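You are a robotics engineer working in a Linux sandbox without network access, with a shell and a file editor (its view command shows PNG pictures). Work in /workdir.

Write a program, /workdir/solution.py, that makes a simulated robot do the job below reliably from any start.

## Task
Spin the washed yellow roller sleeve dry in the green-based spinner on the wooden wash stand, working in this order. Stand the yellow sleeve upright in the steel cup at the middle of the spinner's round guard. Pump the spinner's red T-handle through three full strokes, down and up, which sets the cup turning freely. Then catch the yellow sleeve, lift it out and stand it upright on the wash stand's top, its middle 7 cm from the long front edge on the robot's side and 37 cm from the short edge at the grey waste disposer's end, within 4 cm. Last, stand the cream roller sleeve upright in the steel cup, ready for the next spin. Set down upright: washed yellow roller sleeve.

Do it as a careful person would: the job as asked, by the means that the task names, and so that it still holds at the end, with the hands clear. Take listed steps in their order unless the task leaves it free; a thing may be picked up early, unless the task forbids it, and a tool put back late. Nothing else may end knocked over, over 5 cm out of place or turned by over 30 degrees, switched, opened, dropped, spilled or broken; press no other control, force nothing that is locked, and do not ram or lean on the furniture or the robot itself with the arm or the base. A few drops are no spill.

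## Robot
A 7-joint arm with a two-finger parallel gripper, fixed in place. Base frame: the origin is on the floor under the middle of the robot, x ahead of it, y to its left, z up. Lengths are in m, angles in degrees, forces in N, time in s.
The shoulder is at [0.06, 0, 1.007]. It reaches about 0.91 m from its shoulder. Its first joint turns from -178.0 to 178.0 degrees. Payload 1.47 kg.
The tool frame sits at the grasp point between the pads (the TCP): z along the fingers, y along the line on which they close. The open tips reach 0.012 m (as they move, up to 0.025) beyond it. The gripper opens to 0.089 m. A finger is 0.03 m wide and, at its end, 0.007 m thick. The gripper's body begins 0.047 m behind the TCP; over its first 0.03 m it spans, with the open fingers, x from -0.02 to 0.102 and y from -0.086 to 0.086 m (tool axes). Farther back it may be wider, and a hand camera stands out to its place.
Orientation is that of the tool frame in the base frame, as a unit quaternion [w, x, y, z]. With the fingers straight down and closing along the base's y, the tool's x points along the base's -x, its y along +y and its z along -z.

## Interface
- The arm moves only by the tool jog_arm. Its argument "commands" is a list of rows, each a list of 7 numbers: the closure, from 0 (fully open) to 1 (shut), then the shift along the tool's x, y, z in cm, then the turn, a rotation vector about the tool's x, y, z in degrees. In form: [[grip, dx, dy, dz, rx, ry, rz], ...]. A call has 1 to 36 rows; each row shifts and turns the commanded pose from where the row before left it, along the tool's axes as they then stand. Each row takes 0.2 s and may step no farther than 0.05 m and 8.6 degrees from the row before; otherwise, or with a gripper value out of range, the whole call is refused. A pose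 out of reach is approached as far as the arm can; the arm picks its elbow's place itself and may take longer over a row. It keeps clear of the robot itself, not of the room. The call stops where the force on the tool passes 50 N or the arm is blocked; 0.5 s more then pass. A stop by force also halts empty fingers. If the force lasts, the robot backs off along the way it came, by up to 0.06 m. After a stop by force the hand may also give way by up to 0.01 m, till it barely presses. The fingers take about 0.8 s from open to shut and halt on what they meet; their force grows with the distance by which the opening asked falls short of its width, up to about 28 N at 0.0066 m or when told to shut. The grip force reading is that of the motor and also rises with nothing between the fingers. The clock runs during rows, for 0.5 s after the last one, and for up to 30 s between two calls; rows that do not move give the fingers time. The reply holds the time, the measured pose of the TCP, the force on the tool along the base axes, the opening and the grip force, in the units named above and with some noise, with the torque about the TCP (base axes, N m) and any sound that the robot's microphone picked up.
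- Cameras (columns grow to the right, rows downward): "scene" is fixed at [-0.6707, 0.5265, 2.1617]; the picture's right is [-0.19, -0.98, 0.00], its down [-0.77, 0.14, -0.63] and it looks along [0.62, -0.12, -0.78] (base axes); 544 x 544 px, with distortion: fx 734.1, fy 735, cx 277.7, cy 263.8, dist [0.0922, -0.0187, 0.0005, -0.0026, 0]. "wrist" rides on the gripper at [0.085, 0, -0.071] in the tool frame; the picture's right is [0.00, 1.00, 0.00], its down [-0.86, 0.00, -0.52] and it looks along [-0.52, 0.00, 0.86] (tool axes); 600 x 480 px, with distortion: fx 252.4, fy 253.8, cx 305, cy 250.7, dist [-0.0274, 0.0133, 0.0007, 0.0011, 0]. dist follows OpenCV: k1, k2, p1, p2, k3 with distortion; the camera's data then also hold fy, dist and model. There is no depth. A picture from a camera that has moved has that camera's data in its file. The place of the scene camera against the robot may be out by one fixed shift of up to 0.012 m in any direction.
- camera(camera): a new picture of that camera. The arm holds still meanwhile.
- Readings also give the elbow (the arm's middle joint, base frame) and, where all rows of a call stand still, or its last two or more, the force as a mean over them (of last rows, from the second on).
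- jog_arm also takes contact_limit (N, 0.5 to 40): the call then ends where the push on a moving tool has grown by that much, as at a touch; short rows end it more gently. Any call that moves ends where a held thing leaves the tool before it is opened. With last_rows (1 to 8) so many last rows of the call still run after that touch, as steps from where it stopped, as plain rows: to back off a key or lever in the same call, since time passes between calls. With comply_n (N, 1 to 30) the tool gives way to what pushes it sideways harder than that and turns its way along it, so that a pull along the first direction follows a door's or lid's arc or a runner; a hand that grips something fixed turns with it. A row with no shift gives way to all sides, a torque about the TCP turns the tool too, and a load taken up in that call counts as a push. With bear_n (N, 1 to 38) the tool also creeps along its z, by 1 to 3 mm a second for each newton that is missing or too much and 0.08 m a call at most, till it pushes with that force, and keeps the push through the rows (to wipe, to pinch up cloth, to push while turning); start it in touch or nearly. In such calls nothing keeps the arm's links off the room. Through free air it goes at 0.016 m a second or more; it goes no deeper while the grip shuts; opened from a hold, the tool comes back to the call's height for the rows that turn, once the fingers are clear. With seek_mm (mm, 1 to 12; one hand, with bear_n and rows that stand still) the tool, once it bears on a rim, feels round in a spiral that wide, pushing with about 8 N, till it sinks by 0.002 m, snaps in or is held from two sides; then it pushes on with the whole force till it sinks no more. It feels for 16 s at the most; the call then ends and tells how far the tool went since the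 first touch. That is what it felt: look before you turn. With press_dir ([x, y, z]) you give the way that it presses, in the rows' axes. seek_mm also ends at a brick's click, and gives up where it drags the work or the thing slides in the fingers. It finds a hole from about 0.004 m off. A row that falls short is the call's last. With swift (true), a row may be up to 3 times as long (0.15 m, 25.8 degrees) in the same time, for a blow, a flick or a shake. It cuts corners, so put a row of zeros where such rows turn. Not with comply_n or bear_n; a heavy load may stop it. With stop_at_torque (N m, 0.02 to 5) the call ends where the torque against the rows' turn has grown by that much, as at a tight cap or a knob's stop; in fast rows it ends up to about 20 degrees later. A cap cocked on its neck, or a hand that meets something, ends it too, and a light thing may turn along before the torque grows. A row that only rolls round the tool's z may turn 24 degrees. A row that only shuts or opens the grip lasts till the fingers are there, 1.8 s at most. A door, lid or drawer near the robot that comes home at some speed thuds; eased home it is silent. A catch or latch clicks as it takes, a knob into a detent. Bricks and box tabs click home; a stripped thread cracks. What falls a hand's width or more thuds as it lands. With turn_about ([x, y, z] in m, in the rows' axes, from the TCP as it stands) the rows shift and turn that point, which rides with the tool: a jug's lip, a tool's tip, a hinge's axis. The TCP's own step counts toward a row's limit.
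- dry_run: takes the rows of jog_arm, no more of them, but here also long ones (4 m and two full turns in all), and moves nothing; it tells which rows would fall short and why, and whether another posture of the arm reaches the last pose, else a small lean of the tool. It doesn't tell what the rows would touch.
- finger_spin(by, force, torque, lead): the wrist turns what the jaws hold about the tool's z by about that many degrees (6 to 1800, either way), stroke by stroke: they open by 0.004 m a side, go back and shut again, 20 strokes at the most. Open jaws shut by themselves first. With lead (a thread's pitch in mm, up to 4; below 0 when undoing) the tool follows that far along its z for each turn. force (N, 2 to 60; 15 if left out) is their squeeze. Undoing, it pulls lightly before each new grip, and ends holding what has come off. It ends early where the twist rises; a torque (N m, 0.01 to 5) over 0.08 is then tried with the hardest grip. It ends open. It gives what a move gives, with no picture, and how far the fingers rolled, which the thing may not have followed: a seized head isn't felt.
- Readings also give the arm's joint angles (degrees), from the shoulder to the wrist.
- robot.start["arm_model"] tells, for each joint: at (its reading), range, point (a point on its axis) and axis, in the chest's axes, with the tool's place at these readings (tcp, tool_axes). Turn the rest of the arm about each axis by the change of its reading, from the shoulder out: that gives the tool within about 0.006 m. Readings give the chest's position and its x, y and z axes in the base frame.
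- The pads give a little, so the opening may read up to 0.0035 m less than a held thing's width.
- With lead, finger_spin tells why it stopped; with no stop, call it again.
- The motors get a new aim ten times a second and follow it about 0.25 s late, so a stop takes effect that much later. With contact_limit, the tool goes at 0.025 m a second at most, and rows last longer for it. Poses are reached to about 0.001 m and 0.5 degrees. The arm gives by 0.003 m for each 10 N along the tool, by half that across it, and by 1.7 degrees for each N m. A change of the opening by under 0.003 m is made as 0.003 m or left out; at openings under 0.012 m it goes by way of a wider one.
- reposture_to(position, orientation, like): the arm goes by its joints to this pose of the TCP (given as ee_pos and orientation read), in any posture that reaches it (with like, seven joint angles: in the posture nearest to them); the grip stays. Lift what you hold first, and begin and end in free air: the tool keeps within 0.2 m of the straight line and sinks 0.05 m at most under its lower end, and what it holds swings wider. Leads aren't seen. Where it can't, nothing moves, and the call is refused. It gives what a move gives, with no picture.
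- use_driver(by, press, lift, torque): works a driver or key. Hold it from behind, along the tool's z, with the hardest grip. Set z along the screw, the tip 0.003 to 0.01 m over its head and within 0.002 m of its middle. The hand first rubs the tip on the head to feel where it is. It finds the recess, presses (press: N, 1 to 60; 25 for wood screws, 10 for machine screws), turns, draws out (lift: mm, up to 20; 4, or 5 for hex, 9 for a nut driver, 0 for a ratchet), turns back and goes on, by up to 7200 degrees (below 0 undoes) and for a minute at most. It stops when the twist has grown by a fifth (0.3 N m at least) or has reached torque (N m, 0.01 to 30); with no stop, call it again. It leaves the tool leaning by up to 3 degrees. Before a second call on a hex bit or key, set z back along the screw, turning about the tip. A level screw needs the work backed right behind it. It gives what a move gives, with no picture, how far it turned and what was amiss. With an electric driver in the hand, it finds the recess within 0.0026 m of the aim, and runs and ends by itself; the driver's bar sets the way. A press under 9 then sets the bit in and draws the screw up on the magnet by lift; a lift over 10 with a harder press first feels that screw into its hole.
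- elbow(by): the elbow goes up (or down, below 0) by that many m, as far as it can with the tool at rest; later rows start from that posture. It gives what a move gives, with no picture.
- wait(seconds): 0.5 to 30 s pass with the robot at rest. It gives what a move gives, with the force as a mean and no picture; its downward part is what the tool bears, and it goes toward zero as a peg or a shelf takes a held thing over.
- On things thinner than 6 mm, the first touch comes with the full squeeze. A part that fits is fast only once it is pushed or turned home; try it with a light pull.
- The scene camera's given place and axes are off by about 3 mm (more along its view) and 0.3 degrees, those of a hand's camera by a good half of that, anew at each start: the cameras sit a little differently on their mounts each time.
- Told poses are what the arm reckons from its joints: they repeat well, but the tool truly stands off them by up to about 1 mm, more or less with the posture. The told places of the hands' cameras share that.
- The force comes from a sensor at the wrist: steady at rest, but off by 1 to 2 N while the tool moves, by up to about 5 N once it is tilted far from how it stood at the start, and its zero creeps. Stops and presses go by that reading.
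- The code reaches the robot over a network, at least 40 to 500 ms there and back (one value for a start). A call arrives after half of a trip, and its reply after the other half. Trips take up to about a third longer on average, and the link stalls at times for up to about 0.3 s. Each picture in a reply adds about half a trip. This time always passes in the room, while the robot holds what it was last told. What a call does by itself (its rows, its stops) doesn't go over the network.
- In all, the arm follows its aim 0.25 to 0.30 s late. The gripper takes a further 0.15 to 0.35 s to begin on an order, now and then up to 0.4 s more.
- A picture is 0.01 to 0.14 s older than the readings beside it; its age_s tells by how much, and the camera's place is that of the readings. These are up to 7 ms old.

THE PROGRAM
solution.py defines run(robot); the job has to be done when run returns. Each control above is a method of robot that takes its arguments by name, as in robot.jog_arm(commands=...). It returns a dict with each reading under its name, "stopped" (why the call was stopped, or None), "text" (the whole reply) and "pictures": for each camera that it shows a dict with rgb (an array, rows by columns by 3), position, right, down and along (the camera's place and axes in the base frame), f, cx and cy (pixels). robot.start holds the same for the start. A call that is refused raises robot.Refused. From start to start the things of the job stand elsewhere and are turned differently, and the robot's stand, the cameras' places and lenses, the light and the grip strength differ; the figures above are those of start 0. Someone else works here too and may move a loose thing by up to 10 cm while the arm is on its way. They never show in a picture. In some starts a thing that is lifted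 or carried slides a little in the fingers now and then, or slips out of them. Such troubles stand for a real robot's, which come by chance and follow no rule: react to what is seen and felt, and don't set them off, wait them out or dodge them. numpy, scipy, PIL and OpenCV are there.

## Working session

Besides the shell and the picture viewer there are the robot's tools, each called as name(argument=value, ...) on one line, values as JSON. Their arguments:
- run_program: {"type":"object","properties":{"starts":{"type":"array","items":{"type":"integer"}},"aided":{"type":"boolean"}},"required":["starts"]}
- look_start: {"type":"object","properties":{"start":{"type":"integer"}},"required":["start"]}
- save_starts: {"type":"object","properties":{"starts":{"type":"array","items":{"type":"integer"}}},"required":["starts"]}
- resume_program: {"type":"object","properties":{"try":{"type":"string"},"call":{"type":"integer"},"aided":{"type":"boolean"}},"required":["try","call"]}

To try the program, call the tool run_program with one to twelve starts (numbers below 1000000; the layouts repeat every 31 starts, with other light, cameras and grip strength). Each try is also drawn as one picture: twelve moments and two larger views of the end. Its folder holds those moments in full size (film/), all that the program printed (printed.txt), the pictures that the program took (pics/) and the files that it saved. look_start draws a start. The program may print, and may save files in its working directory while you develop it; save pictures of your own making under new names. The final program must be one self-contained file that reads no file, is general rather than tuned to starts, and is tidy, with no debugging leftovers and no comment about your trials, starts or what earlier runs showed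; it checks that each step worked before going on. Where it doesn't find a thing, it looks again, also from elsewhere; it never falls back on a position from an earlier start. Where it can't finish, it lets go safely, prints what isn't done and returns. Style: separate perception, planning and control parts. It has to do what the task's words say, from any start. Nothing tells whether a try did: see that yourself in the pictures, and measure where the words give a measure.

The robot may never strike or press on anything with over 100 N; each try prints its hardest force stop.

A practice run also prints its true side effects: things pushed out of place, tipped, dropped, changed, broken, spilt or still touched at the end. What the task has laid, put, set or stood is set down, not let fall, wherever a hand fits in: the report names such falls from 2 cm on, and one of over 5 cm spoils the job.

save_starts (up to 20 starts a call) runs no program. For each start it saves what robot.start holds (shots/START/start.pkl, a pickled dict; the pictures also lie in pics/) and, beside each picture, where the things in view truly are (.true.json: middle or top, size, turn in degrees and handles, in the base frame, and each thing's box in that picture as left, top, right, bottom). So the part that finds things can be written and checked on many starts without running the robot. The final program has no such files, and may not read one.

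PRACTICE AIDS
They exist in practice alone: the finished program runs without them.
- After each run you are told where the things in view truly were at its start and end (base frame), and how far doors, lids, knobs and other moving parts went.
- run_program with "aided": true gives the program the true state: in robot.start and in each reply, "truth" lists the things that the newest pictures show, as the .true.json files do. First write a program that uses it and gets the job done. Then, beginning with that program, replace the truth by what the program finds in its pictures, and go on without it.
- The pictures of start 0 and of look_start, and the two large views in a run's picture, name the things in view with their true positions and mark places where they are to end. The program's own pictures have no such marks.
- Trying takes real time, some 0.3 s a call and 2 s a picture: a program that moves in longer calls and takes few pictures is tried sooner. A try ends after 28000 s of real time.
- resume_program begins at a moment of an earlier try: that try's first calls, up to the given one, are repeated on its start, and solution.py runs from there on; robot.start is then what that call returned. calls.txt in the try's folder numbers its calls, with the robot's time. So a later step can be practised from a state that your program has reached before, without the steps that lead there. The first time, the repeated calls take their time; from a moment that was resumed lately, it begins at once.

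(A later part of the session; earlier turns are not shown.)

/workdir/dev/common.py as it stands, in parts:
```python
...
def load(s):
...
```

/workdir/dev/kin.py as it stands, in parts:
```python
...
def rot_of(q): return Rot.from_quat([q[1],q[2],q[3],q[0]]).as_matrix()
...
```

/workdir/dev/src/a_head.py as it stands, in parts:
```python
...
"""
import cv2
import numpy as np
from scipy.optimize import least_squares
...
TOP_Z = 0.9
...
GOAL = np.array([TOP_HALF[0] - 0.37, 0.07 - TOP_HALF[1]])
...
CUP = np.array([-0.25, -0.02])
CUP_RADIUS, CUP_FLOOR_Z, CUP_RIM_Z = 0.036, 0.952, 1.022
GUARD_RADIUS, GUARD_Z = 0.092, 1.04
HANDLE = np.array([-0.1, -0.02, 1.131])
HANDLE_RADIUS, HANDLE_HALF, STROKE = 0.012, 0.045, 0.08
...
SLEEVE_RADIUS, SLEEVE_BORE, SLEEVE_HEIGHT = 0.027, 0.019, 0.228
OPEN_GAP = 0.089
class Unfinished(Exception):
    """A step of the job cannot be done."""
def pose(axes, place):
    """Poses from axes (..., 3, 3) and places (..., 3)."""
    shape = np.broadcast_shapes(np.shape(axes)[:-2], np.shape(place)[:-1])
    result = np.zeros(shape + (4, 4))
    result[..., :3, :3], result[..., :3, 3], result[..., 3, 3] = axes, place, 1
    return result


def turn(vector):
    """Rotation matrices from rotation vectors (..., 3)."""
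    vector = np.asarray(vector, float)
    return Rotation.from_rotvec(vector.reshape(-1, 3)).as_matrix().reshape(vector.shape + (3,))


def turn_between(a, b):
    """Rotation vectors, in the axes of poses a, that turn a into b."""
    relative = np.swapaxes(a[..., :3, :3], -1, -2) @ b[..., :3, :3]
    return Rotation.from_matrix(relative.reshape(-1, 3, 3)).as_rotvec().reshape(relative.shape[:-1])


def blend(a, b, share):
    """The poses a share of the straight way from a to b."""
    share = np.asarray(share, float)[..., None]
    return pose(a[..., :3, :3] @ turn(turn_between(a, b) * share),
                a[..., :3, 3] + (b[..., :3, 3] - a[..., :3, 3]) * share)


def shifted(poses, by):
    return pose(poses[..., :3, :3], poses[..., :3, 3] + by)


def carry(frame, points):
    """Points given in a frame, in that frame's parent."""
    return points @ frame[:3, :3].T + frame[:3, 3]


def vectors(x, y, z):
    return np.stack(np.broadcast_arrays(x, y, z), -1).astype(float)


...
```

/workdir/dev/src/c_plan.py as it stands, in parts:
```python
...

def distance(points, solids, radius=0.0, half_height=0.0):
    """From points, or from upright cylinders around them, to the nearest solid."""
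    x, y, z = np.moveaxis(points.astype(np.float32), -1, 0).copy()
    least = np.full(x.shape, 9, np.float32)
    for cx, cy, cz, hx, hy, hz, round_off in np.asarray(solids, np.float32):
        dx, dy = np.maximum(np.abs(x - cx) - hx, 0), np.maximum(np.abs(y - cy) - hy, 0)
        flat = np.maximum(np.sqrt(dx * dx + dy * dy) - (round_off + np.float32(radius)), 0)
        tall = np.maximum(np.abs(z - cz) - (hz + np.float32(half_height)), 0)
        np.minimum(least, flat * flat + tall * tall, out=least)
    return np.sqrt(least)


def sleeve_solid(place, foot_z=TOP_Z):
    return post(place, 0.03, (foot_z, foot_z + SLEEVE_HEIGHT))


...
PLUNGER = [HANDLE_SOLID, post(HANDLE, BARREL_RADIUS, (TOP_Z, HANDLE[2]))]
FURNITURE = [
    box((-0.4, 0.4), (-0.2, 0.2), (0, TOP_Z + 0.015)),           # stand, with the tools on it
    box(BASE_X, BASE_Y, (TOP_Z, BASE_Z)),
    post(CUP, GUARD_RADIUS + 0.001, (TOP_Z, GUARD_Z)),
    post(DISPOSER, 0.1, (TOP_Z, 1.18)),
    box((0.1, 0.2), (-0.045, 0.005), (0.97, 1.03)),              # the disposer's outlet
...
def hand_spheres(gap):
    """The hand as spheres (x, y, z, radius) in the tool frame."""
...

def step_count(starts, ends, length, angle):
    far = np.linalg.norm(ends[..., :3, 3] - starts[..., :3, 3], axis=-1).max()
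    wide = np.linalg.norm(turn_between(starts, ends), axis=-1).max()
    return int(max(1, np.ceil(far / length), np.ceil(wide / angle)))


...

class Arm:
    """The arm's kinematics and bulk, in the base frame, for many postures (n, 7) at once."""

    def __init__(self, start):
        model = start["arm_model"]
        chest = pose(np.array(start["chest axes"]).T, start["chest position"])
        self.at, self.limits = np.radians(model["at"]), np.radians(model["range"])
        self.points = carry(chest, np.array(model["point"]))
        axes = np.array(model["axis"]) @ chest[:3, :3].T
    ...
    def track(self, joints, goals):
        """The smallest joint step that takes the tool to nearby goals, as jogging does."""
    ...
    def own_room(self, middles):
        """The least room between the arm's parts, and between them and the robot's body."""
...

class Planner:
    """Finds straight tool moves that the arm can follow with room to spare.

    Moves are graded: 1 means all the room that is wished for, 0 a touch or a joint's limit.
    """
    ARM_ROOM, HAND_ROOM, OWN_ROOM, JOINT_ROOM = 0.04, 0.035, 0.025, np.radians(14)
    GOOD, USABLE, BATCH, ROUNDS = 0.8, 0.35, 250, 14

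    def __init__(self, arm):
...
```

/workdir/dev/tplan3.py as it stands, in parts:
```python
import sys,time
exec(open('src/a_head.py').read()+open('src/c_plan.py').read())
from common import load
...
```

```bash
cd /workdir/dev; python - <<'E'
s=open('src/c_plan.py').read()
head=s[:s.index('def step_count')]
arm=s[s.index('class Arm:'):s.index('class Planner:')]
head=head.replace('''def distance(points, solids, radius=0.0, half_height=0.0):
    """From points, or from upright cylinders around them, to the nearest solid."""''','''def distance(points, solids):
    """From points (..., 3) to the nearest solid; 0 inside one."""''')
head=head.replace("(round_off + np.float32(radius))","round_off").replace("(hz + np.float32(half_height))","hz")
mid='''def sleeve_spheres(sleeve):
    """A sleeve with this pose (origin at its foot, z along it) as spheres."""
    around = np.arange(8) * np.pi / 4
    ends = [vectors(0.026 * np.cos(around), 0.026 * np.sin(around), z) for z in (0.004, SLEEVE_HEIGHT - 0.004)]
    core = vectors(0, 0, np.linspace(0.03, SLEEVE_HEIGHT - 0.03, 7))
    return np.column_stack([carry(sleeve, np.concatenate(ends + [core])), [0.004] * 16 + [0.03] * 7])


OPEN_HAND = hand_spheres(OPEN_GAP)


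def tool_room(starts, ends, spheres, solids):
    """The least room that spheres which ride on the tool have on straight moves."""
    far = np.linalg.norm(ends[:, :3, 3] - starts[:, :3, 3], axis=1).max()
    wide = np.linalg.norm(turn_between(starts, ends), axis=1).max()
    shares = np.linspace(0, 1, int(np.ceil(max(far / 0.02, wide / 0.15))) + 1)
    poses = blend(starts[:, None], ends[:, None], shares)
    middles = spheres[:, :3] @ np.swapaxes(poses[..., :3, :3], -1, -2) + poses[..., None, :3, 3]
    return (distance(middles, solids) - spheres[:, 3]).min((1, 2))


'''
rest='''class Stage(NamedTuple):
    """A free move of the tool, and after it one of the routes (n, k, 4, 4)."""
    routes: np.ndarray
    merits: np.ndarray
    solids: list
    held: Optional[np.ndarray] = None      # the pose of a carried sleeve in the tool frame


class Branches:
    """States of the arm that a search has reached, with the poses that lead there."""

    def __init__(self):
        self.joints, self.poses = np.zeros((0, 7)), np.zeros((0, 4, 4))
        self.grades, self.costs, self.ways = np.zeros(0), np.zeros(0), []

    def add(self, joints, poses, grades, costs, ways):
        self.joints, self.poses = np.concatenate([self.joints, joints]), np.concatenate([self.poses, poses])
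        self.grades, self.costs = np.append(self.grades, grades), np.append(self.costs, costs)
        self.ways += ways


class Planner:
    """Finds straight tool moves that the arm can follow with room to spare.

    Moves are graded: 1 means all the room that is wished for, 0 a touch or a joint's limit.
    """
    ARM_ROOM, OWN_ROOM, JOINT_ROOM = 0.04, 0.025, np.radians(14)
    EMPTY_ROOM, CARRY_ROOM = 0.035, 0.025
    GOOD, USABLE, BATCH, ROUNDS = 0.85, 0.35, 200, 30

    def __init__(self, arm, stand):
        self.arm, self.stand = arm, stand
        self.random = np.random.default_rng(0)

    def follow(self, joints, starts, ends, solids):
        """The postures at the end of straight moves, and the grades of these moves for the arm."""
        arm, joints = self.arm, joints.copy()
        grades = np.ones(len(joints))
        to_stand, links = np.linalg.inv(self.stand), arm.link < 6
        far = np.linalg.norm(ends[:, :3, 3] - starts[:, :3, 3], axis=1)
        wide = np.linalg.norm(turn_between(starts, ends), axis=1)
        steps = np.ceil(np.maximum(np.maximum(far / 0.03, wide / 0.13), 1))
        for step in range(1, int(steps.max()) + 1):
            live = np.nonzero((grades > 0.2) & (steps >= step))[0]
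            if not len(live):
                break
            goals = self.stand @ blend(starts[live], ends[live], step / steps[live])
            moved, miss = arm.track(joints[live], goals)
            middles = arm.spheres(moved)
            room = distance(carry(to_stand, middles[:, links]), solids) - arm.radii[links]
            to_limit = np.minimum(moved - arm.limits[:, 0], arm.limits[:, 1] - moved)
            pace = np.abs(moved - joints[live]).max(1)
            grades[live] = np.min([grades[live], room.min(1) / self.ARM_ROOM,
                                   arm.own_room(middles) / self.OWN_ROOM, to_limit.min(1) / self.JOINT_ROOM,
                                   (0.55 - pace) / 0.25, 2 - miss / 0.01], 0)
            joints[live] = moved
        return joints, grades

    def follow_routes(self, joints, routes, solids):
        """As follow, for routes (n, k, 4, 4) that the tool stands at the beginning of."""
        joints, grades = joints.copy(), np.ones(len(routes))
        for leg in range(routes.shape[1] - 1):
            live = np.nonzero(grades > 0.2)[0]
            if len(live):
                joints[live], got = self.follow(joints[live], routes[live, leg], routes[live, leg + 1], solids)
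                grades[live] = np.minimum(grades[live], got)
        return joints, grades

    def travel(self, joints, starts, ends, stage):
        """As follow, for free moves, where the hand and its load need room too."""
        spheres, wished = OPEN_HAND, self.EMPTY_ROOM
        if stage.held is not None:
            spheres, wished = loaded_hand(stage.held), self.CARRY_ROOM
        joints, grades = self.follow(joints, starts, ends, stage.solids)
        live = np.nonzero(grades > 0.2)[0]
        if len(live):
            starts, ends = starts[live], ends[live]
            wished = np.clip(tool_room(starts, starts, spheres, stage.solids), 0.01, wished)
            grades[live] = np.minimum(grades[live], tool_room(starts, ends, spheres, stage.solids) / wished)
        return joints, grades

    def draw(self, scores):
        weights = np.exp(scores - scores.max())
        return self.random.choice(len(scores), self.BATCH, p=weights / weights.sum())

    def try_routes(self, stage, tree, next_tree):
        nodes, picks = self.draw(5 * tree.grades - 0.15 * tree.costs), self.draw(6 * stage.merits)
        routes = stage.routes[picks]
        arrived, grades = self.travel(tree.joints[nodes], tree.poses[nodes], routes[:, 0], stage)
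        costs = tree.costs[nodes] + np.linalg.norm(arrived - tree.joints[nodes], axis=1)
        live = grades > self.USABLE
        arrived[live], got = self.follow_routes(arrived[live], routes[live], stage.solids)
        grades[live] = np.minimum(grades[live], got)
        keep = np.nonzero(grades > self.USABLE)[0]
        shortfall = stage.merits.max() - stage.merits[picks]
        grades = np.min([grades, tree.grades[nodes], 1 - 1.5 * shortfall], 0)
        next_tree.add(arrived[keep], routes[keep, -1], grades[keep], (costs + 10 * shortfall)[keep],
                      [tree.ways[nodes[k]] + [routes[k]] for k in keep])

    def grow(self, stage, tree):
        """Adds random moves, which lead round things and also shift the arm's posture."""
        random, count = self.random, self.BATCH
        nodes = self.draw(5 * tree.grades - 0.15 * tree.costs)
        vias = blend(tree.poses[nodes], stage.routes[self.draw(6 * stage.merits), 0], random.uniform(0, 1, count))
        if stage.held is None:
            vias[:, :3, :3] = vias[:, :3, :3] @ turn(random.normal(0, [0.45, 0.45, 1.0], (count, 3)))
            vias[:, :3, 3] += random.normal(0, 0.1, (count, 3))
            vias[:, 2, 3] = np.maximum(vias[:, 2, 3], 1.1)
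        else:
            vias[:, :3, :3] = turn(vectors(0, 0, random.normal(0, 0.35, count))) @ vias[:, :3, :3]
            vias[:, :3, 3] += random.normal(0, 0.05, (count, 3))
            level = random.random(count) < 0.5
            vias[level, 2, 3] = tree.poses[nodes[level], 2, 3]
        arrived, grades = self.travel(tree.joints[nodes], tree.poses[nodes], vias, stage)
        spheres = OPEN_HAND if stage.held is None else loaded_hand(stage.held)
        grades = np.min([grades, tree.grades[nodes], tool_room(vias, vias, spheres, stage.solids) / 0.025], 0)
        keep = np.nonzero(grades > self.USABLE)[0]
        costs = tree.costs[nodes] + 1 + np.linalg.norm(arrived - tree.joints[nodes], axis=1)
        tree.add(arrived[keep], vias[keep], grades[keep], costs[keep],
                 [tree.ways[nodes[k]] + [vias[k]] for k in keep])

    def plan(self, joints, tool, stages):
        """For each stage the poses of its free move and the chosen route."""
        trees = [Branches() for _ in range(len(stages) + 1)]
        trees[0].add(joints[None], tool[None], 1, 0, [[]])
        done = trees[-1]
        for round_ in range(self.ROUNDS):
            for stage, tree, next_tree in zip(stages, trees, trees[1:]):
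                if tree.ways:
                    self.try_routes(stage, tree, next_tree)
                    self.grow(stage, tree)
            if done.ways and round_ > 0 and done.grades.max() > self.GOOD - 0.015 * round_:
                break
        if not done.ways:
            raise Unfinished("the arm has no clear way")
        best = np.argmax(done.grades - 0.015 * done.costs)
        self.info = (round_, done.grades[best], done.costs[best])
        steps, way = [], []
        for item in done.ways[best]:
            if item.ndim == 2:
                way.append(item)
            else:
                steps.append((way, item))
                way = []
        return steps


def side_axes(pitch, yaw, camera_side=-1):
    """Tool axes that point at the wall, down by pitch and turned by yaw; camera below or above."""
    pitch, yaw = np.broadcast_arrays(np.radians(pitch), np.radians(yaw))
    ahead, up = vectors(-np.sin(yaw), np.cos(yaw), 0), np.array([0, 0, 1])
    z = ahead * np.cos(pitch)[..., None] - up * np.sin(pitch)[..., None]
    x = (ahead * np.sin(pitch)[..., None] + up * np.cos(pitch)[..., None]) * np.asarray(camera_side)[..., None]
    return np.stack([x, np.cross(z, x), z], -1)


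GRIP_PITCH, GRIP_GAP = 25, 0.042
# The pose of a freshly gripped sleeve in the tool frame.
GRIP = np.linalg.inv(pose(side_axes(GRIP_PITCH, 0), [0, -0.006, 0.195]))
CROSSING_Z, OVER_CUP_Z = GUARD_Z + 0.024, CUP_RIM_Z + 0.016


def loaded_hand(held):
    return np.concatenate([hand_spheres(GRIP_GAP), sleeve_spheres(held)])


def holding(foot, yaw, held):
    """The tool's poses that stand a held sleeve upright with its foot there."""
    return pose(turn(vectors(0, 0, np.radians(yaw))), foot) @ np.linalg.inv(held)


def backed_off(poses, back, up):
    ahead = poses[..., :3, 2] * [1, 1, 0]
    ahead = ahead / np.linalg.norm(ahead, axis=-1, keepdims=True)
    return shifted(poses, vectors(0, 0, up) - ahead * np.asarray(back)[..., None])


def best_routes(poses, merits):
    keep = merits > merits.max() - 0.35
    return np.stack(poses, 1)[keep], merits[keep]


def table_routes(random, place, solids, held=GRIP):
    """Routes that take a sleeve off the top (before it, at it, lifted) and their merits."""
    count = 800
    yaw = random.uniform(-85, 85, count)
    at = holding([*place, TOP_Z], yaw, held)
    before = backed_off(at, random.uniform(0.07, 0.11, count), random.uniform(0.01, 0.09, count))
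    lifted = shifted(at, vectors(0, 0, random.uniform(0.05, 0.3, count).clip(0, 0.255)))
    room = np.min([tool_room(before, at, OPEN_HAND, solids),
                   tool_room(at, lifted, hand_spheres(GRIP_GAP), solids),
                   tool_room(lifted, lifted, loaded_hand(held), solids)], 0)
    return best_routes([before, at, lifted], np.minimum(room / 0.03, 1) - 0.05 * (yaw / 85) ** 2)


def cup_routes(random, solids, held=GRIP):
    """Routes that take a sleeve from the cup (before it, at it, above, beside, past the guard)."""
    count = 1500
    yaw = random.uniform(-60, 60, count)
    at = holding([*CUP, CUP_FLOOR_Z], yaw, held)
    before = backed_off(at, random.uniform(0.07, 0.12, count), random.uniform(0.02, 0.08, count))
    above = shifted(at, [0, 0, OVER_CUP_Z - CUP_FLOOR_Z])
    beside = backed_off(above, random.uniform(0.02, 0.035, count), CROSSING_Z - OVER_CUP_Z)
    bearing, reach = random.uniform(-1.5, 1.5, count), random.uniform(0.03, 0.13, count)
    outer = shifted(beside, vectors(reach * np.sin(bearing), -reach * np.cos(bearing), 0.005))
    hand = hand_spheres(GRIP_GAP)
    room = np.min([tool_room(before, at, OPEN_HAND, solids), tool_room(at, above, hand, solids),
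                   tool_room(above, beside, hand, solids),
                   tool_room(beside, outer, loaded_hand(held), solids)], 0)
    return best_routes([before, at, above, beside, outer], np.minimum(room / 0.024, 1) - 0.05 * (yaw / 60) ** 2)


def pump_routes(random, solids):
    """Routes for the handle (before it, at it, pushed down, at it, before it) and their merits."""
    count = 3000
    pitch, tilt = random.uniform(40, 80, count), random.uniform(-10, 25, count)
    axes = turn(vectors(0, np.radians(tilt), 0)) @ side_axes(pitch, 0, random.choice([-1, 1], count))
    along = random.uniform(-0.012, 0.012, count)
    at = pose(axes, HANDLE + vectors(0, along, 0) - 0.006 * axes[:, :, 2])
    before, down = shifted(at, -0.07 * axes[:, :, 2]), shifted(at, [0, 0, -STROKE])
    room = np.minimum(tool_room(before, at, OPEN_HAND, solids),
                      tool_room(at, down, hand_spheres(2 * HANDLE_RADIUS), solids))
    merits = np.minimum(room / 0.025, 1) - 0.15 * (tilt / 25) ** 2 - 0.05 * (along / 0.012) ** 2
    return best_routes([before, at, down, at, before], merits)


'''
open('src/c_plan.py','w').write(head+mid+arm+rest)
s=open('src/a_head.py').read().replace("import cv2\n","from typing import NamedTuple, Optional\n\nimport cv2\n");open('src/a_head.py','w').write(s)
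E
cat > tplan.py <<'E'
import sys,time
exec(open('src/a_head.py').read()+open('src/c_plan.py').read())
from common import load
from kin import rot_of
np.set_printoptions(precision=3,suppress=True,linewidth=170)
for s in map(int,sys.argv[1:]):
    d,th,R,c=load(s);stand=pose(R,c);inv=np.linalg.inv(stand)
    ye,cr=[carry(inv,np.array(th[n]['centre']))[:2] for n in ('washed roller sleeve','roller sleeve')]
    arm=Arm(d);P=Planner(arm,stand);q=np.radians(d['joint angles']);T=inv@pose(rot_of(d['orientation']),d['ee_pos'])
    print('start',s,'shoulder',carry(inv,arm.points[0]),'yellow',ye,'cream',cr)
    fix=FURNITURE+PLUNGER;Y,C,K,G=sleeve_solid(ye),sleeve_solid(cr),sleeve_solid(CUP,CUP_FLOOR_Z),sleeve_solid(GOAL)
    rng=P.random
    def rev(r): return r[0][:,::-1],r[1]
    for name,mk in (('in',lambda:[Stage(*table_routes(rng,ye,fix+[C]),fix+[C,Y]),Stage(*rev(cup_routes(rng,fix+[C])),fix+[C],GRIP)]),
                    ('pump',lambda:[Stage(*pump_routes(rng,FURNITURE+[C,K]),fix+[C,K])]),
                    ('out',lambda:[Stage(*cup_routes(rng,fix+[C]),fix+[C,K]),Stage(*rev(table_routes(rng,GOAL,fix+[C])),fix+[C],GRIP)]),
                    ('cream',lambda:[Stage(*table_routes(rng,cr,fix+[G]),fix+[C,G]),Stage(*rev(cup_routes(rng,fix+[G])),fix+[G],GRIP)])):
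        t=time.time();st=mk();t1=time.time()
        try: steps=P.plan(q,T,st)
        except Unfinished: print('  ',name,'FAIL');continue
        t2=time.time()
        qq=q[None];g=1
        for (way,route),S in zip(steps,st):
          for x in way+list(route):
            qq,gg=P.follow(qq,T[None],x[None],S.solids);T=x;g=min(g,gg[0])
        q=qq[0]
        print('   %-5s t %.1f %4.1f vias %-6s rounds %2d grade %.2f cost %4.1f arm %.2f'%(name,t1-t,t2-t1,[len(w) for w,_ in steps],*P.info,g),np.array([S.merits.max() for S in st]),np.degrees(q).round())
E
export OMP_NUM_THREADS=1 OPENBLAS_NUM_THREADS=1; (python tplan.py $(seq 0 15) > o1.txt 2>&1 &  python tplan.py $(seq 16 30) > o2.txt 2>&1; wait); cat o1.txt o2.txt
```

```text
start 0 shoulder [ 0.103 -0.538  1.007] yellow [ 0.047 -0.156] cream [-0.074 -0.175]
   in    t 0.3  2.6 vias [1, 1] rounds  8 grade 0.71 cost  7.2 arm 0.71 [0.999 1.   ] [  62.  -18.   28.  117.  -55.   39. -104.]
   pump  t 0.1  2.0 vias [2]    rounds 10 grade 0.69 cost  6.4 arm 0.69 [0.706] [ 44. -16.  13. 111.  23.  52.  11.]
   out FAIL
   cream t 0.2  0.8 vias [2, 0] rounds  2 grade 0.85 cost  8.3 arm 1.00 [1. 1.] [ 79. -11.  16. 114. -65.  47. -95.]
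start 1 shoulder [ 0.003 -0.638  1.007] yellow [-0.022 -0.166] cream [-0.143 -0.177]
   in    t 0.2  5.3 vias [2, 1] rounds 19 grade 0.67 cost 11.2 arm 0.98 [1. 1.] [ 105.  -17.  -34.  121.  -67.   18. -117.]
   pump  t 0.1  0.5 vias [2]    rounds  2 grade 0.91 cost  6.8 arm 1.00 [0.869] [111. -25. -54. 121. -21.  22.  32.]
   out   t 0.2  3.7 vias [1, 1] rounds 11 grade 0.70 cost  8.5 arm 0.70 [1. 1.] [  63.  -56.  -24.  154.  -44.   17. -153.]
   cream t 0.2  0.7 vias [0, 0] rounds  1 grade 1.00 cost  0.8 arm 1.00 [1. 1.] [  81.  -17.  -12.  125.  -64.   15. -114.]
start 2 shoulder [-0.247 -0.488  1.007] yellow [ 0.021 -0.17 ] cream [-0.276 -0.174]
   in    t 0.3  0.6 vias [1, 0] rounds  1 grade 0.96 cost  6.2 arm 0.96 [1.    0.958] [ 103.  -81.  -41.  143.  -61.   45. -162.]
   pump  t 0.1  0.4 vias [0]    rounds  1 grade 0.98 cost  0.6 arm 0.98 [1.] [  95.  -67.  -42.  132.  -60.   61. -160.]
   out   t 0.4  0.8 vias [0, 1] rounds  1 grade 0.85 cost  3.8 arm 0.97 [0.959 1.   ] [  55.  -93.  -43.  166.  -84.   49. -136.]
   cream t 0.2  0.6 vias [1, 0] rounds  1 grade 0.87 cost  8.6 arm 0.87 [1. 1.] [  84.  -68.  -23.  153.  -69.   42. -126.]
start 3 shoulder [ 0.152 -0.588  1.007] yellow [-0.008 -0.147] cream [-0.255 -0.161]
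   in    t 0.2  0.6 vias [0, 0] rounds  1 grade 0.97 cost  3.0 arm 1.00 [1.    0.805] [  63.   -6.   14.  118.  -48.    4. -129.]
   pump  t 0.1  0.4 vias [1]    rounds  1 grade 0.99 cost  2.7 arm 1.00 [1.] [  69.   -2.   10.   97.  -28.   57. -138.]
   out   t 0.2  1.0 vias [0, 2] rounds  2 grade 0.99 cost  4.7 arm 1.00 [0.802 1.   ] [  54.  -55.    9.  160.  -32.   14. -137.]
   cream t 0.2  0.7 vias [2, 0] rounds  2 grade 0.93 cost  7.7 arm 0.93 [1. 1.] [ 64.  -7.  23. 115. -68.  26. -99.]
start 4 shoulder [-0.19  -0.67   1.007] yellow [ 0.028 -0.178] cream [-0.171 -0.161]
   in    t 0.2  8.7 vias [1, 2] rounds 28 grade 0.51 cost  9.3 arm 0.59 [1. 1.] [-65. -42.  68. 125.  61.  13. 156.]
   pump  t 0.1  0.4 vias [1]    rounds  1 grade 0.97 cost  4.7 arm 1.00 [0.987] [-110.  -17.   87.   95.   39.   52.  149.]
   out   t 0.2  3.3 vias [0, 2] rounds  9 grade 0.82 cost  6.4 arm 0.82 [1. 1.] [-60.  12.   6.  92.  63.  91.  74.]
   cream t 0.2  0.6 vias [1, 0] rounds  1 grade 0.99 cost  4.6 arm 1.00 [1. 1.] [-56. -36.  58. 128.  81.  17. 126.]
start 5 shoulder [ 0.003 -0.537  1.007] yellow [-0.021 -0.139] cream [-0.314 -0.173]
   in    t 0.2  0.5 vias [1, 0] rounds  1 grade 1.00 cost  5.1 arm 1.00 [1. 1.] [  56.  -34.   19.  135.  -41.   23. -121.]
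   pump  t 0.1  0.4 vias [0]    rounds  1 grade 1.00 cost  0.8 arm 1.00 [1.] [  67.  -29.   -4.  127.  -24.   42. -151.]
   out   t 0.2  0.7 vias [0, 0] rounds  1 grade 1.00 cost  1.2 arm 1.00 [1. 1.] [  51.  -74.   -0.  163.  -36.   33. -140.]
   cream t 0.2  0.5 vias [0, 0] rounds  1 grade 0.99 cost  1.1 arm 1.00 [1. 1.] [  67.  -39.    9.  139.  -39.   22. -130.]
start 6 shoulder [-0.047 -0.588  1.007] yellow [-0.045 -0.173] cream [-0.189 -0.18 ]
   in    t 0.2  0.6 vias [2, 0] rounds  2 grade 0.89 cost  8.5 arm 1.00 [1. 1.] [ 76. -12.  12. 113. -65.  60. -91.]
   pump  t 0.1  0.4 vias [1]    rounds  1 grade 1.00 cost  3.5 arm 1.00 [1.] [  74.  -23.  -18.  122.  -22.   37. -158.]
   out   t 0.2  1.5 vias [1, 2] rounds  3 grade 0.96 cost  6.8 arm 1.00 [1. 1.] [  53.  -70.  -16.  163.  -46.   26. -145.]
   cream t 0.3  0.5 vias [0, 0] rounds  1 grade 1.00 cost  0.8 arm 1.00 [1. 1.] [  62.  -26.    4.  130.  -49.   17. -125.]
start 7 shoulder [-0.23  -0.53   1.007] yellow [-0.001 -0.131] cream [-0.159 -0.157]
   in    t 0.2  7.6 vias [1, 1] rounds 26 grade 0.47 cost 10.6 arm 0.47 [1. 1.] [ 45. -55.  28. 141.  73.  43. 121.]
   pump  t 0.1  0.5 vias [1]    rounds  1 grade 0.96 cost  5.1 arm 1.00 [0.87] [ 83. -26. -20. 125.  39.  48. -36.]
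   out   t 0.2  1.4 vias [1, 2] rounds  4 grade 0.99 cost  8.2 arm 1.00 [1. 1.] [  84.  -68.  -40.  164.  -55.   16. -160.]
   cream t 0.2  0.4 vias [1, 0] rounds  1 grade 0.86 cost  3.8 arm 0.86 [1. 1.] [ 100.  -55.   -1.  148.  -35.   27. -142.]
start 8 shoulder [ 0.018 -0.538  1.007] yellow [-0.025 -0.134] cream [-0.232 -0.164]
   in    t 0.2  0.4 vias [1, 1] rounds  2 grade 0.88 cost  8.5 arm 0.88 [1.    0.899] [ 10.  -5.   6. 107. -66.  80. -81.]
   pump  t 0.1  0.4 vias [1]    rounds  1 grade 1.00 cost  2.8 arm 1.00 [1.] [  23.  -36.  -35.  123.  -51.   56. -130.]
   out   t 0.2  0.9 vias [1, 1] rounds  2 grade 0.96 cost  5.4 arm 1.00 [0.898 1.   ] [ 10. -26.  -3. 128. -63. 101. -71.]
   cream t 0.2  0.6 vias [0, 0] rounds  1 grade 1.00 cost  1.2 arm 1.00 [1. 1.] [ 26. -31. -16. 129. -74.  57. -96.]
start 9 shoulder [-0.047 -0.637  1.007] yellow [-0.031 -0.154] cream [-0.251 -0.166]
   in    t 0.2  0.3 vias [1, 0] rounds  1 grade 0.96 cost  6.0 arm 1.00 [1.    0.795] [ 57.   3.  35. 100. -70.  73. -83.]
   pump  t 0.1  0.3 vias [1]    rounds  1 grade 0.98 cost  3.3 arm 1.00 [1.] [  63.  -14.   -9.  116.  -23.   34. -160.]
   out   t 0.2  0.8 vias [1, 1] rounds  2 grade 0.87 cost  6.8 arm 1.00 [0.798 1.   ] [  43.  -43.   -2.  153.  -74.   20. -100.]
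   cream t 0.2  0.6 vias [0, 0] rounds  1 grade 1.00 cost  0.7 arm 1.00 [1. 1.] [  58.  -18.   14.  122.  -61.   30. -104.]
start 10 shoulder [ 0.01  -0.47   1.007] yellow [-0.208 -0.169] cream [-0.375 -0.155]
   in    t 0.2  0.4 vias [1, 0] rounds  1 grade 1.00 cost  4.1 arm 1.00 [1. 1.] [ 38. -28.  15. 132. -62.  55. -88.]
   pump  t 0.1  0.4 vias [1]    rounds  1 grade 1.00 cost  2.7 arm 1.00 [1.] [  54.  -45.  -19.  134.  -47.   58. -131.]
   out   t 0.2  0.7 vias [0, 0] rounds  1 grade 0.99 cost  1.3 arm 1.00 [1. 1.] [ 38. -74.  10. 164. -55.  73. -97.]
   cream t 0.2  0.7 vias [0, 0] rounds  1 grade 1.00 cost  1.2 arm 1.00 [1. 1.] [  36.  -39.   17.  132.  -51.   52. -104.]
start 11 shoulder [-0.148 -0.688  1.007] yellow [ 0.006 -0.134] cream [-0.188 -0.157]
   in    t 0.2  0.6 vias [0, 1] rounds  1 grade 0.91 cost  4.6 arm 0.91 [1. 1.] [  39.  -14.   23.  119.  -63.   28. -101.]
   pump  t 0.1  0.4 vias [2]    rounds  2 grade 0.85 cost  7.7 arm 1.00 [1.] [ 25.  -7.  11. 111.  29.  30. -23.]
   out   t 0.2  1.4 vias [1, 2] rounds  4 grade 0.95 cost  9.3 arm 0.95 [1. 1.] [  15.  -30.   10.  142.  -55.    6. -117.]
   cream t 0.2  0.5 vias [0, 0] rounds  1 grade 1.00 cost  1.8 arm 1.00 [1. 1.] [  97.  -13.  -42.  118.  -69.   14. -114.]
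start 12 shoulder [-0.033 -0.488  1.007] yellow [-0.005 -0.166] cream [-0.127 -0.158]
   in    t 0.2  6.0 vias [2, 1] rounds 21 grade 0.54 cost 10.9 arm 0.54 [1. 1.] [   6.  -49.  -12.  144.  -63.   36. -117.]
   pump  t 0.1  1.2 vias [3]    rounds  8 grade 0.73 cost  8.6 arm 1.00 [0.847] [-32. -33. -13. 124.  17.  56.   1.]
   out   t 0.2  5.0 vias [0, 2] rounds 25 grade 0.48 cost  9.6 arm 0.53 [1. 1.] [ -16. -100.  -28.  160.  -47.   53. -165.]
   cream t 0.2  0.9 vias [2, 1] rounds  4 grade 0.96 cost  9.8 arm 0.99 [1. 1.] [  6. -29.   1. 130. -67.  61. -91.]
start 13 shoulder [-0.082 -0.537  1.007] yellow [-0.124 -0.158] cream [-0.309 -0.165]
   in    t 0.2  0.4 vias [1, 0] rounds  1 grade 1.00 cost  4.9 arm 1.00 [1.    0.999] [  50.  -69.  -38.  144.  -96.   72. -108.]
   pump  t 0.1  0.4 vias [0]    rounds  1 grade 0.99 cost  0.9 arm 1.00 [1.] [  50.  -63.  -43.  118.  -74.   89. -132.]
   out   t 0.2  0.7 vias [0, 0] rounds  1 grade 1.00 cost  1.1 arm 1.00 [0.999 1.   ] [  18.  -99.  -21.  158.  -82.   86. -126.]
   cream t 0.2  0.7 vias [0, 0] rounds  1 grade 1.00 cost  1.1 arm 1.00 [1. 1.] [  32.  -48.  -32.  138.  -86.   56. -103.]
start 14 shoulder [-0.182 -0.638  1.007] yellow [-0.008 -0.166] cream [-0.224 -0.165]
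   in    t 0.2  0.7 vias [0, 1] rounds  1 grade 0.95 cost  4.9 arm 1.00 [1.   0.94] [ 48. -41. -47. 128. -95.  76. -89.]
   pump  t 0.1  0.4 vias [1]    rounds  1 grade 0.99 cost  2.8 arm 1.00 [1.] [  52.  -64.  -57.  102.  -75.   78. -148.]
   out   t 0.2  0.6 vias [0, 1] rounds  1 grade 0.94 cost  3.5 arm 1.00 [0.941 1.   ] [ 19. -58. -40. 139. -98.  85. -94.]
   cream t 0.2  0.6 vias [0, 0] rounds  1 grade 1.00 cost  1.0 arm 1.00 [1. 1.] [  40.  -58.  -50.  135. -100.   57. -109.]
start 15 shoulder [-0.04  -0.62   1.007] yellow [-0.066 -0.159] cream [-0.264 -0.174]
   in    t 0.2  0.7 vias [2, 0] rounds  2 grade 0.86 cost  7.9 arm 0.86 [1.    0.896] [-76. -76.  48. 131. 106.  76. 120.]
   pump  t 0.1  0.4 vias [0]    rounds  1 grade 1.00 cost  1.0 arm 1.00 [1.] [-101.  -66.   54.  102.   78.   85.  145.]
   out   t 0.2  0.6 vias [0, 1] rounds  1 grade 0.99 cost  4.0 arm 1.00 [0.899 1.   ] [-76. -93.  38. 155.  88.  65. 133.]
   cream t 0.2  0.8 vias [1, 0] rounds  3 grade 0.81 cost  6.5 arm 0.81 [1. 1.] [-82. -87.  53. 128. 112.  73. 132.]
start 16 shoulder [-0.198 -0.538  1.007] yellow [-0.18  -0.169] cream [-0.366 -0.155]
   in    t 0.3  0.4 vias [1, 0] rounds  1 grade 0.99 cost  5.4 arm 1.00 [1. 1.] [  54.  -46.    5.  148.  -52.   26. -116.]
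   pump  t 0.1  0.4 vias [1]    rounds  1 grade 1.00 cost  4.9 arm 1.00 [1.] [  97.  -48.  -46.  123.  -45.   53. -160.]
   out   t 0.2  0.7 vias [0, 0] rounds  1 grade 1.00 cost  1.3 arm 1.00 [1. 1.] [  50.  -81.  -37.  163.  -64.   33. -149.]
   cream t 0.2  0.6 vias [0, 0] rounds  1 grade 1.00 cost  1.3 arm 1.00 [1. 1.] [  65.  -47.   -7.  144.  -49.   25. -132.]
start 17 shoulder [ 0.11  -0.47   1.007] yellow [-0.061 -0.159] cream [-0.173 -0.157]
   in    t 0.2  1.3 vias [0, 1] rounds  3 grade 0.82 cost  6.4 arm 0.86 [0.997 1.   ] [ 46. -13.  16. 115. -64.  62. -89.]
   pump  t 0.1  0.4 vias [1]    rounds  1 grade 0.96 cost  3.0 arm 1.00 [0.993] [  50.  -31.  -13.  122.  -26.   56. -132.]
   out   t 0.2  2.6 vias [0, 2] rounds  6 grade 0.91 cost  6.8 arm 1.00 [1. 1.] [ 38. -46.  24. 145. -48.  83. -81.]
   cream t 0.2  0.7 vias [0, 0] rounds  1 grade 0.99 cost  1.7 arm 1.00 [1. 1.] [  61.  -29.   -6.  128.  -65.   41. -106.]
start 18 shoulder [-0.183 -0.638  1.007] yellow [-0.054 -0.159] cream [-0.284 -0.163]
   in    t 0.2  0.4 vias [1, 0] rounds  1 grade 0.98 cost  5.7 arm 1.00 [1.    0.981] [-77. -28.  29. 129.  76.  28. 108.]
   pump  t 0.1  0.4 vias [1]    rounds  1 grade 1.00 cost  2.3 arm 1.00 [1.] [-103.  -18.   42.  115.   34.   35.  147.]
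   out   t 0.2  0.7 vias [0, 0] rounds  1 grade 0.98 cost  2.7 arm 1.00 [0.978 1.   ] [-104.  -52.   43.  150.   57.   11.  155.]
   cream t 0.2  0.6 vias [1, 0] rounds  1 grade 1.00 cost  4.3 arm 1.00 [1. 1.] [-97. -48.  52. 133.  71.  23. 142.]
start 19 shoulder [-0.14  -0.62   1.007] yellow [-0.181 -0.17 ] cream [-0.355 -0.16 ]
   in    t 0.3  0.5 vias [1, 0] rounds  1 grade 0.87 cost  6.8 arm 0.96 [1. 1.] [  4. -28.   5. 136.  65.  14. 112.]
   pump  t 0.1  0.4 vias [1]    rounds  1 grade 0.97 cost  2.7 arm 1.00 [1.] [-27. -15.  16. 115.  28.  40. 159.]
   out   t 0.2  0.6 vias [0, 1] rounds  1 grade 0.83 cost  3.9 arm 1.00 [1. 1.] [ -9. -31. -28. 139.  60.  43.  86.]
   cream t 0.2  0.5 vias [1, 0] rounds  1 grade 0.96 cost  6.1 arm 1.00 [1. 1.] [  14.  -22.   10.  125.  -63.   39. -100.]
start 20 shoulder [-0.14  -0.62   1.007] yellow [-0.017 -0.151] cream [-0.273 -0.16 ]
   in    t 0.3  0.7 vias [1, 0] rounds  1 grade 0.89 cost  6.2 arm 1.00 [1.    0.915] [-40. -31.  35. 131.  84.  39.  99.]
   pump  t 0.1  0.5 vias [1]    rounds  1 grade 0.98 cost  3.4 arm 1.00 [1.] [-60. -24.  44. 117.  47.  41. 145.]
   out   t 0.2  1.1 vias [1, 0] rounds  2 grade 0.90 cost  5.1 arm 1.00 [0.916 1.   ] [-57.  -4.   1. 116.  65.  86.  68.]
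   cream t 0.2  0.7 vias [1, 0] rounds  2 grade 0.83 cost  4.8 arm 0.83 [1. 1.] [-50. -38.  43. 126.  82.  39. 114.]
start 21 shoulder [-0.28  -0.58   1.007] yellow [ 0.024 -0.167] cream [-0.267 -0.171]
   in    t 0.2  1.0 vias [2, 0] rounds  2 grade 0.91 cost 10.1 arm 1.00 [1.    0.903] [ 50. -32.   8. 131.  70.  59.  94.]
   pump  t 0.1  0.5 vias [0]    rounds  1 grade 1.00 cost  1.3 arm 1.00 [1.] [ 33. -13.  29. 107.  29.  52. 142.]
   out   t 0.2  0.7 vias [1, 0] rounds  1 grade 0.99 cost  5.1 arm 1.00 [0.908 1.   ] [ 48. -40.   9. 152.  82.  12.  99.]
   cream t 0.2  0.6 vias [0, 0] rounds  1 grade 1.00 cost  1.4 arm 1.00 [1. 1.] [ 58. -41.  19. 143.  76.  30. 106.]
start 22 shoulder [ 0.103 -0.538  1.007] yellow [-0.013 -0.129] cream [-0.112 -0.164]
   in FAIL
   pump  t 0.2  2.2 vias [0]    rounds  8 grade 0.74 cost  3.9 arm 0.76 [0.81] [ 36. -17.  19. 109.  27.  58.   8.]
   out   t 0.2  2.6 vias [2, 1] rounds  9 grade 0.72 cost 10.5 arm 0.82 [1. 1.] [  59.  -75.   10.  165.  -30.   32. -135.]
   cream t 0.3  0.5 vias [0, 0] rounds  1 grade 1.00 cost  1.0 arm 1.00 [1. 1.] [  59.  -27.   24.  128.  -43.   21. -120.]
start 23 shoulder [-0.197 -0.637  1.007] yellow [ 0.042 -0.168] cream [-0.142 -0.156]
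   in    t 0.2  0.6 vias [1, 1] rounds  2 grade 1.00 cost  8.0 arm 1.00 [1. 1.] [  80.  -27.  -22.  129.  -70.   26. -112.]
   pump  t 0.1  0.8 vias [3]    rounds  4 grade 0.81 cost  8.7 arm 1.00 [0.85] [124. -14. -91.  94.  18.  56. -15.]
   out   t 0.2  3.4 vias [3, 2] rounds 10 grade 0.88 cost 13.1 arm 1.00 [1. 1.] [  60.  -42.  -30.  140.  -79.   29. -112.]
   cream t 0.2  0.7 vias [0, 0] rounds  1 grade 1.00 cost  1.0 arm 1.00 [1. 1.] [  77.  -27.  -25.  130.  -61.   16. -125.]
start 24 shoulder [-0.28  -0.58   1.007] yellow [-0.036 -0.175] cream [-0.154 -0.162]
   in    t 0.2  3.1 vias [1, 3] rounds 10 grade 0.94 cost 11.7 arm 0.94 [1. 1.] [ 52. -39.  31. 138.  70.  21. 124.]
   pump  t 0.1  0.5 vias [1]    rounds  1 grade 0.87 cost  6.4 arm 1.00 [0.87] [115. -19. -52. 113.  32.  47. -34.]
   out   t 0.2  4.0 vias [2, 1] rounds 11 grade 0.70 cost 10.3 arm 1.00 [1. 1.] [ 58. -23. -28. 132.  62.  56.  80.]
   cream t 0.2  0.6 vias [0, 0] rounds  1 grade 1.00 cost  1.1 arm 1.00 [1. 1.] [ 62. -39.  17. 140.  67.  27. 115.]
start 25 shoulder [-0.09  -0.62   1.007] yellow [ 0.022 -0.163] cream [-0.166 -0.168]
   in FAIL
   pump  t 0.1  0.4 vias [1]    rounds  1 grade 0.88 cost  6.4 arm 1.00 [0.956] [-11. -19.   5. 123.  39.  33. -21.]
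   out   t 0.2  3.0 vias [2, 3] rounds  9 grade 0.87 cost 14.7 arm 1.00 [1. 1.] [  16.  -53.  -38.  155.  -53.   10. -156.]
   cream t 0.2  0.5 vias [0, 0] rounds  1 grade 1.00 cost  0.7 arm 1.00 [1. 1.] [  35.  -28.  -23.  137.  -69.    9. -119.]
start 26 shoulder [-0.198 -0.638  1.007] yellow [-0.012 -0.125] cream [-0.116 -0.161]
   in    t 0.2  1.3 vias [1, 2] rounds  5 grade 0.79 cost 10.9 arm 0.79 [0.985 1.   ] [ 47. -30.   7. 143.  35.   2. 148.]
   pump  t 0.1  0.9 vias [1]    rounds  4 grade 0.81 cost  6.7 arm 0.86 [0.793] [ 57.  13. -44.  77.  43.  82. -26.]
   out   t 0.2  2.0 vias [0, 4] rounds  6 grade 0.87 cost 10.6 arm 1.00 [1. 1.] [ 46. -42. -33. 149.  48.  16. 103.]
   cream t 0.2  0.5 vias [0, 0] rounds  1 grade 1.00 cost  1.0 arm 1.00 [1. 1.] [ 44. -31.   4. 134.  43.  15. 135.]
start 27 shoulder [ 0.053 -0.587  1.007] yellow [ 0.01  -0.144] cream [-0.222 -0.16 ]
   in    t 0.2  1.6 vias [1, 1] rounds  5 grade 0.81 cost  7.0 arm 1.00 [1.    0.946] [ 68.  14.  41.  83. -74.  90. -86.]
   pump  t 0.1  0.4 vias [1]    rounds  1 grade 0.99 cost  3.4 arm 1.00 [1.] [  53.  -11.   13.  106.  -16.   52. -154.]
   out   t 0.2  1.5 vias [2, 1] rounds  4 grade 0.92 cost  8.0 arm 0.92 [0.947 1.   ] [ 60. -55.  11. 158. -58.  42. -98.]
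   cream t 0.2  0.6 vias [0, 0] rounds  1 grade 1.00 cost  0.9 arm 1.00 [1. 1.] [  72.  -21.    5.  128.  -63.   20. -108.]
start 28 shoulder [-0.14  -0.67   1.007] yellow [ 0.04  -0.161] cream [-0.101 -0.174]
   in    t 0.2  0.9 vias [1, 1] rounds  3 grade 0.83 cost 10.4 arm 0.98 [1. 1.] [ 19. -15. -10. 122.  53.  15. 120.]
   pump  t 0.1  1.4 vias [2]    rounds  6 grade 0.76 cost  6.7 arm 0.86 [0.817] [ 111.  -22. -112.   80.    5.   64.   -2.]
   out   t 0.2  2.0 vias [1, 2] rounds  5 grade 0.91 cost  8.6 arm 1.00 [1. 1.] [  97.   21. -150.  127.   79.   74.   78.]
   cream t 0.2  0.5 vias [1, 0] rounds  1 grade 0.97 cost  5.3 arm 0.97 [1. 1.] [  97.   63. -127.  125.  103.   66.  116.]
start 29 shoulder [-0.247 -0.488  1.007] yellow [-0.214 -0.161] cream [-0.376 -0.156]
   in    t 0.2  0.5 vias [1, 0] rounds  2 grade 0.92 cost  8.6 arm 0.99 [1. 1.] [ 12. -51.   9. 143.  66.  51. 109.]
   pump  t 0.1  0.3 vias [1]    rounds  1 grade 0.99 cost  3.7 arm 1.00 [1.] [  7. -29.   6. 121.  30.  59. 141.]
   out   t 0.2  0.6 vias [0, 0] rounds  1 grade 1.00 cost  1.6 arm 1.00 [1. 1.] [  9. -55. -17. 158.  48.  30. 107.]
   cream t 0.2  0.6 vias [0, 0] rounds  1 grade 0.99 cost  1.3 arm 0.99 [1. 1.] [ 19. -56.   8. 146.  59.  43. 120.]
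start 30 shoulder [-0.233 -0.688  1.007] yellow [-0.179 -0.17 ] cream [-0.281 -0.17 ]
   in    t 0.2  0.7 vias [1, 1] rounds  2 grade 0.90 cost  9.6 arm 0.94 [0.99  0.978] [-12. -20. -35. 126.  55.  18. 107.]
   pump  t 0.1  0.4 vias [0]    rounds  1 grade 1.00 cost  1.6 arm 1.00 [1.] [-34.   8. -27.  86.  13.  53. 160.]
   out   t 0.2  0.6 vias [0, 0] rounds  1 grade 0.97 cost  1.9 arm 1.00 [0.977 1.   ] [-25. -30. -42. 139.  54.   4. 103.]
   cream t 0.2  0.5 vias [0, 0] rounds  1 grade 0.98 cost  1.5 arm 1.00 [1. 1.] [-34. -19.  -7. 130.  46.   6. 130.]
```

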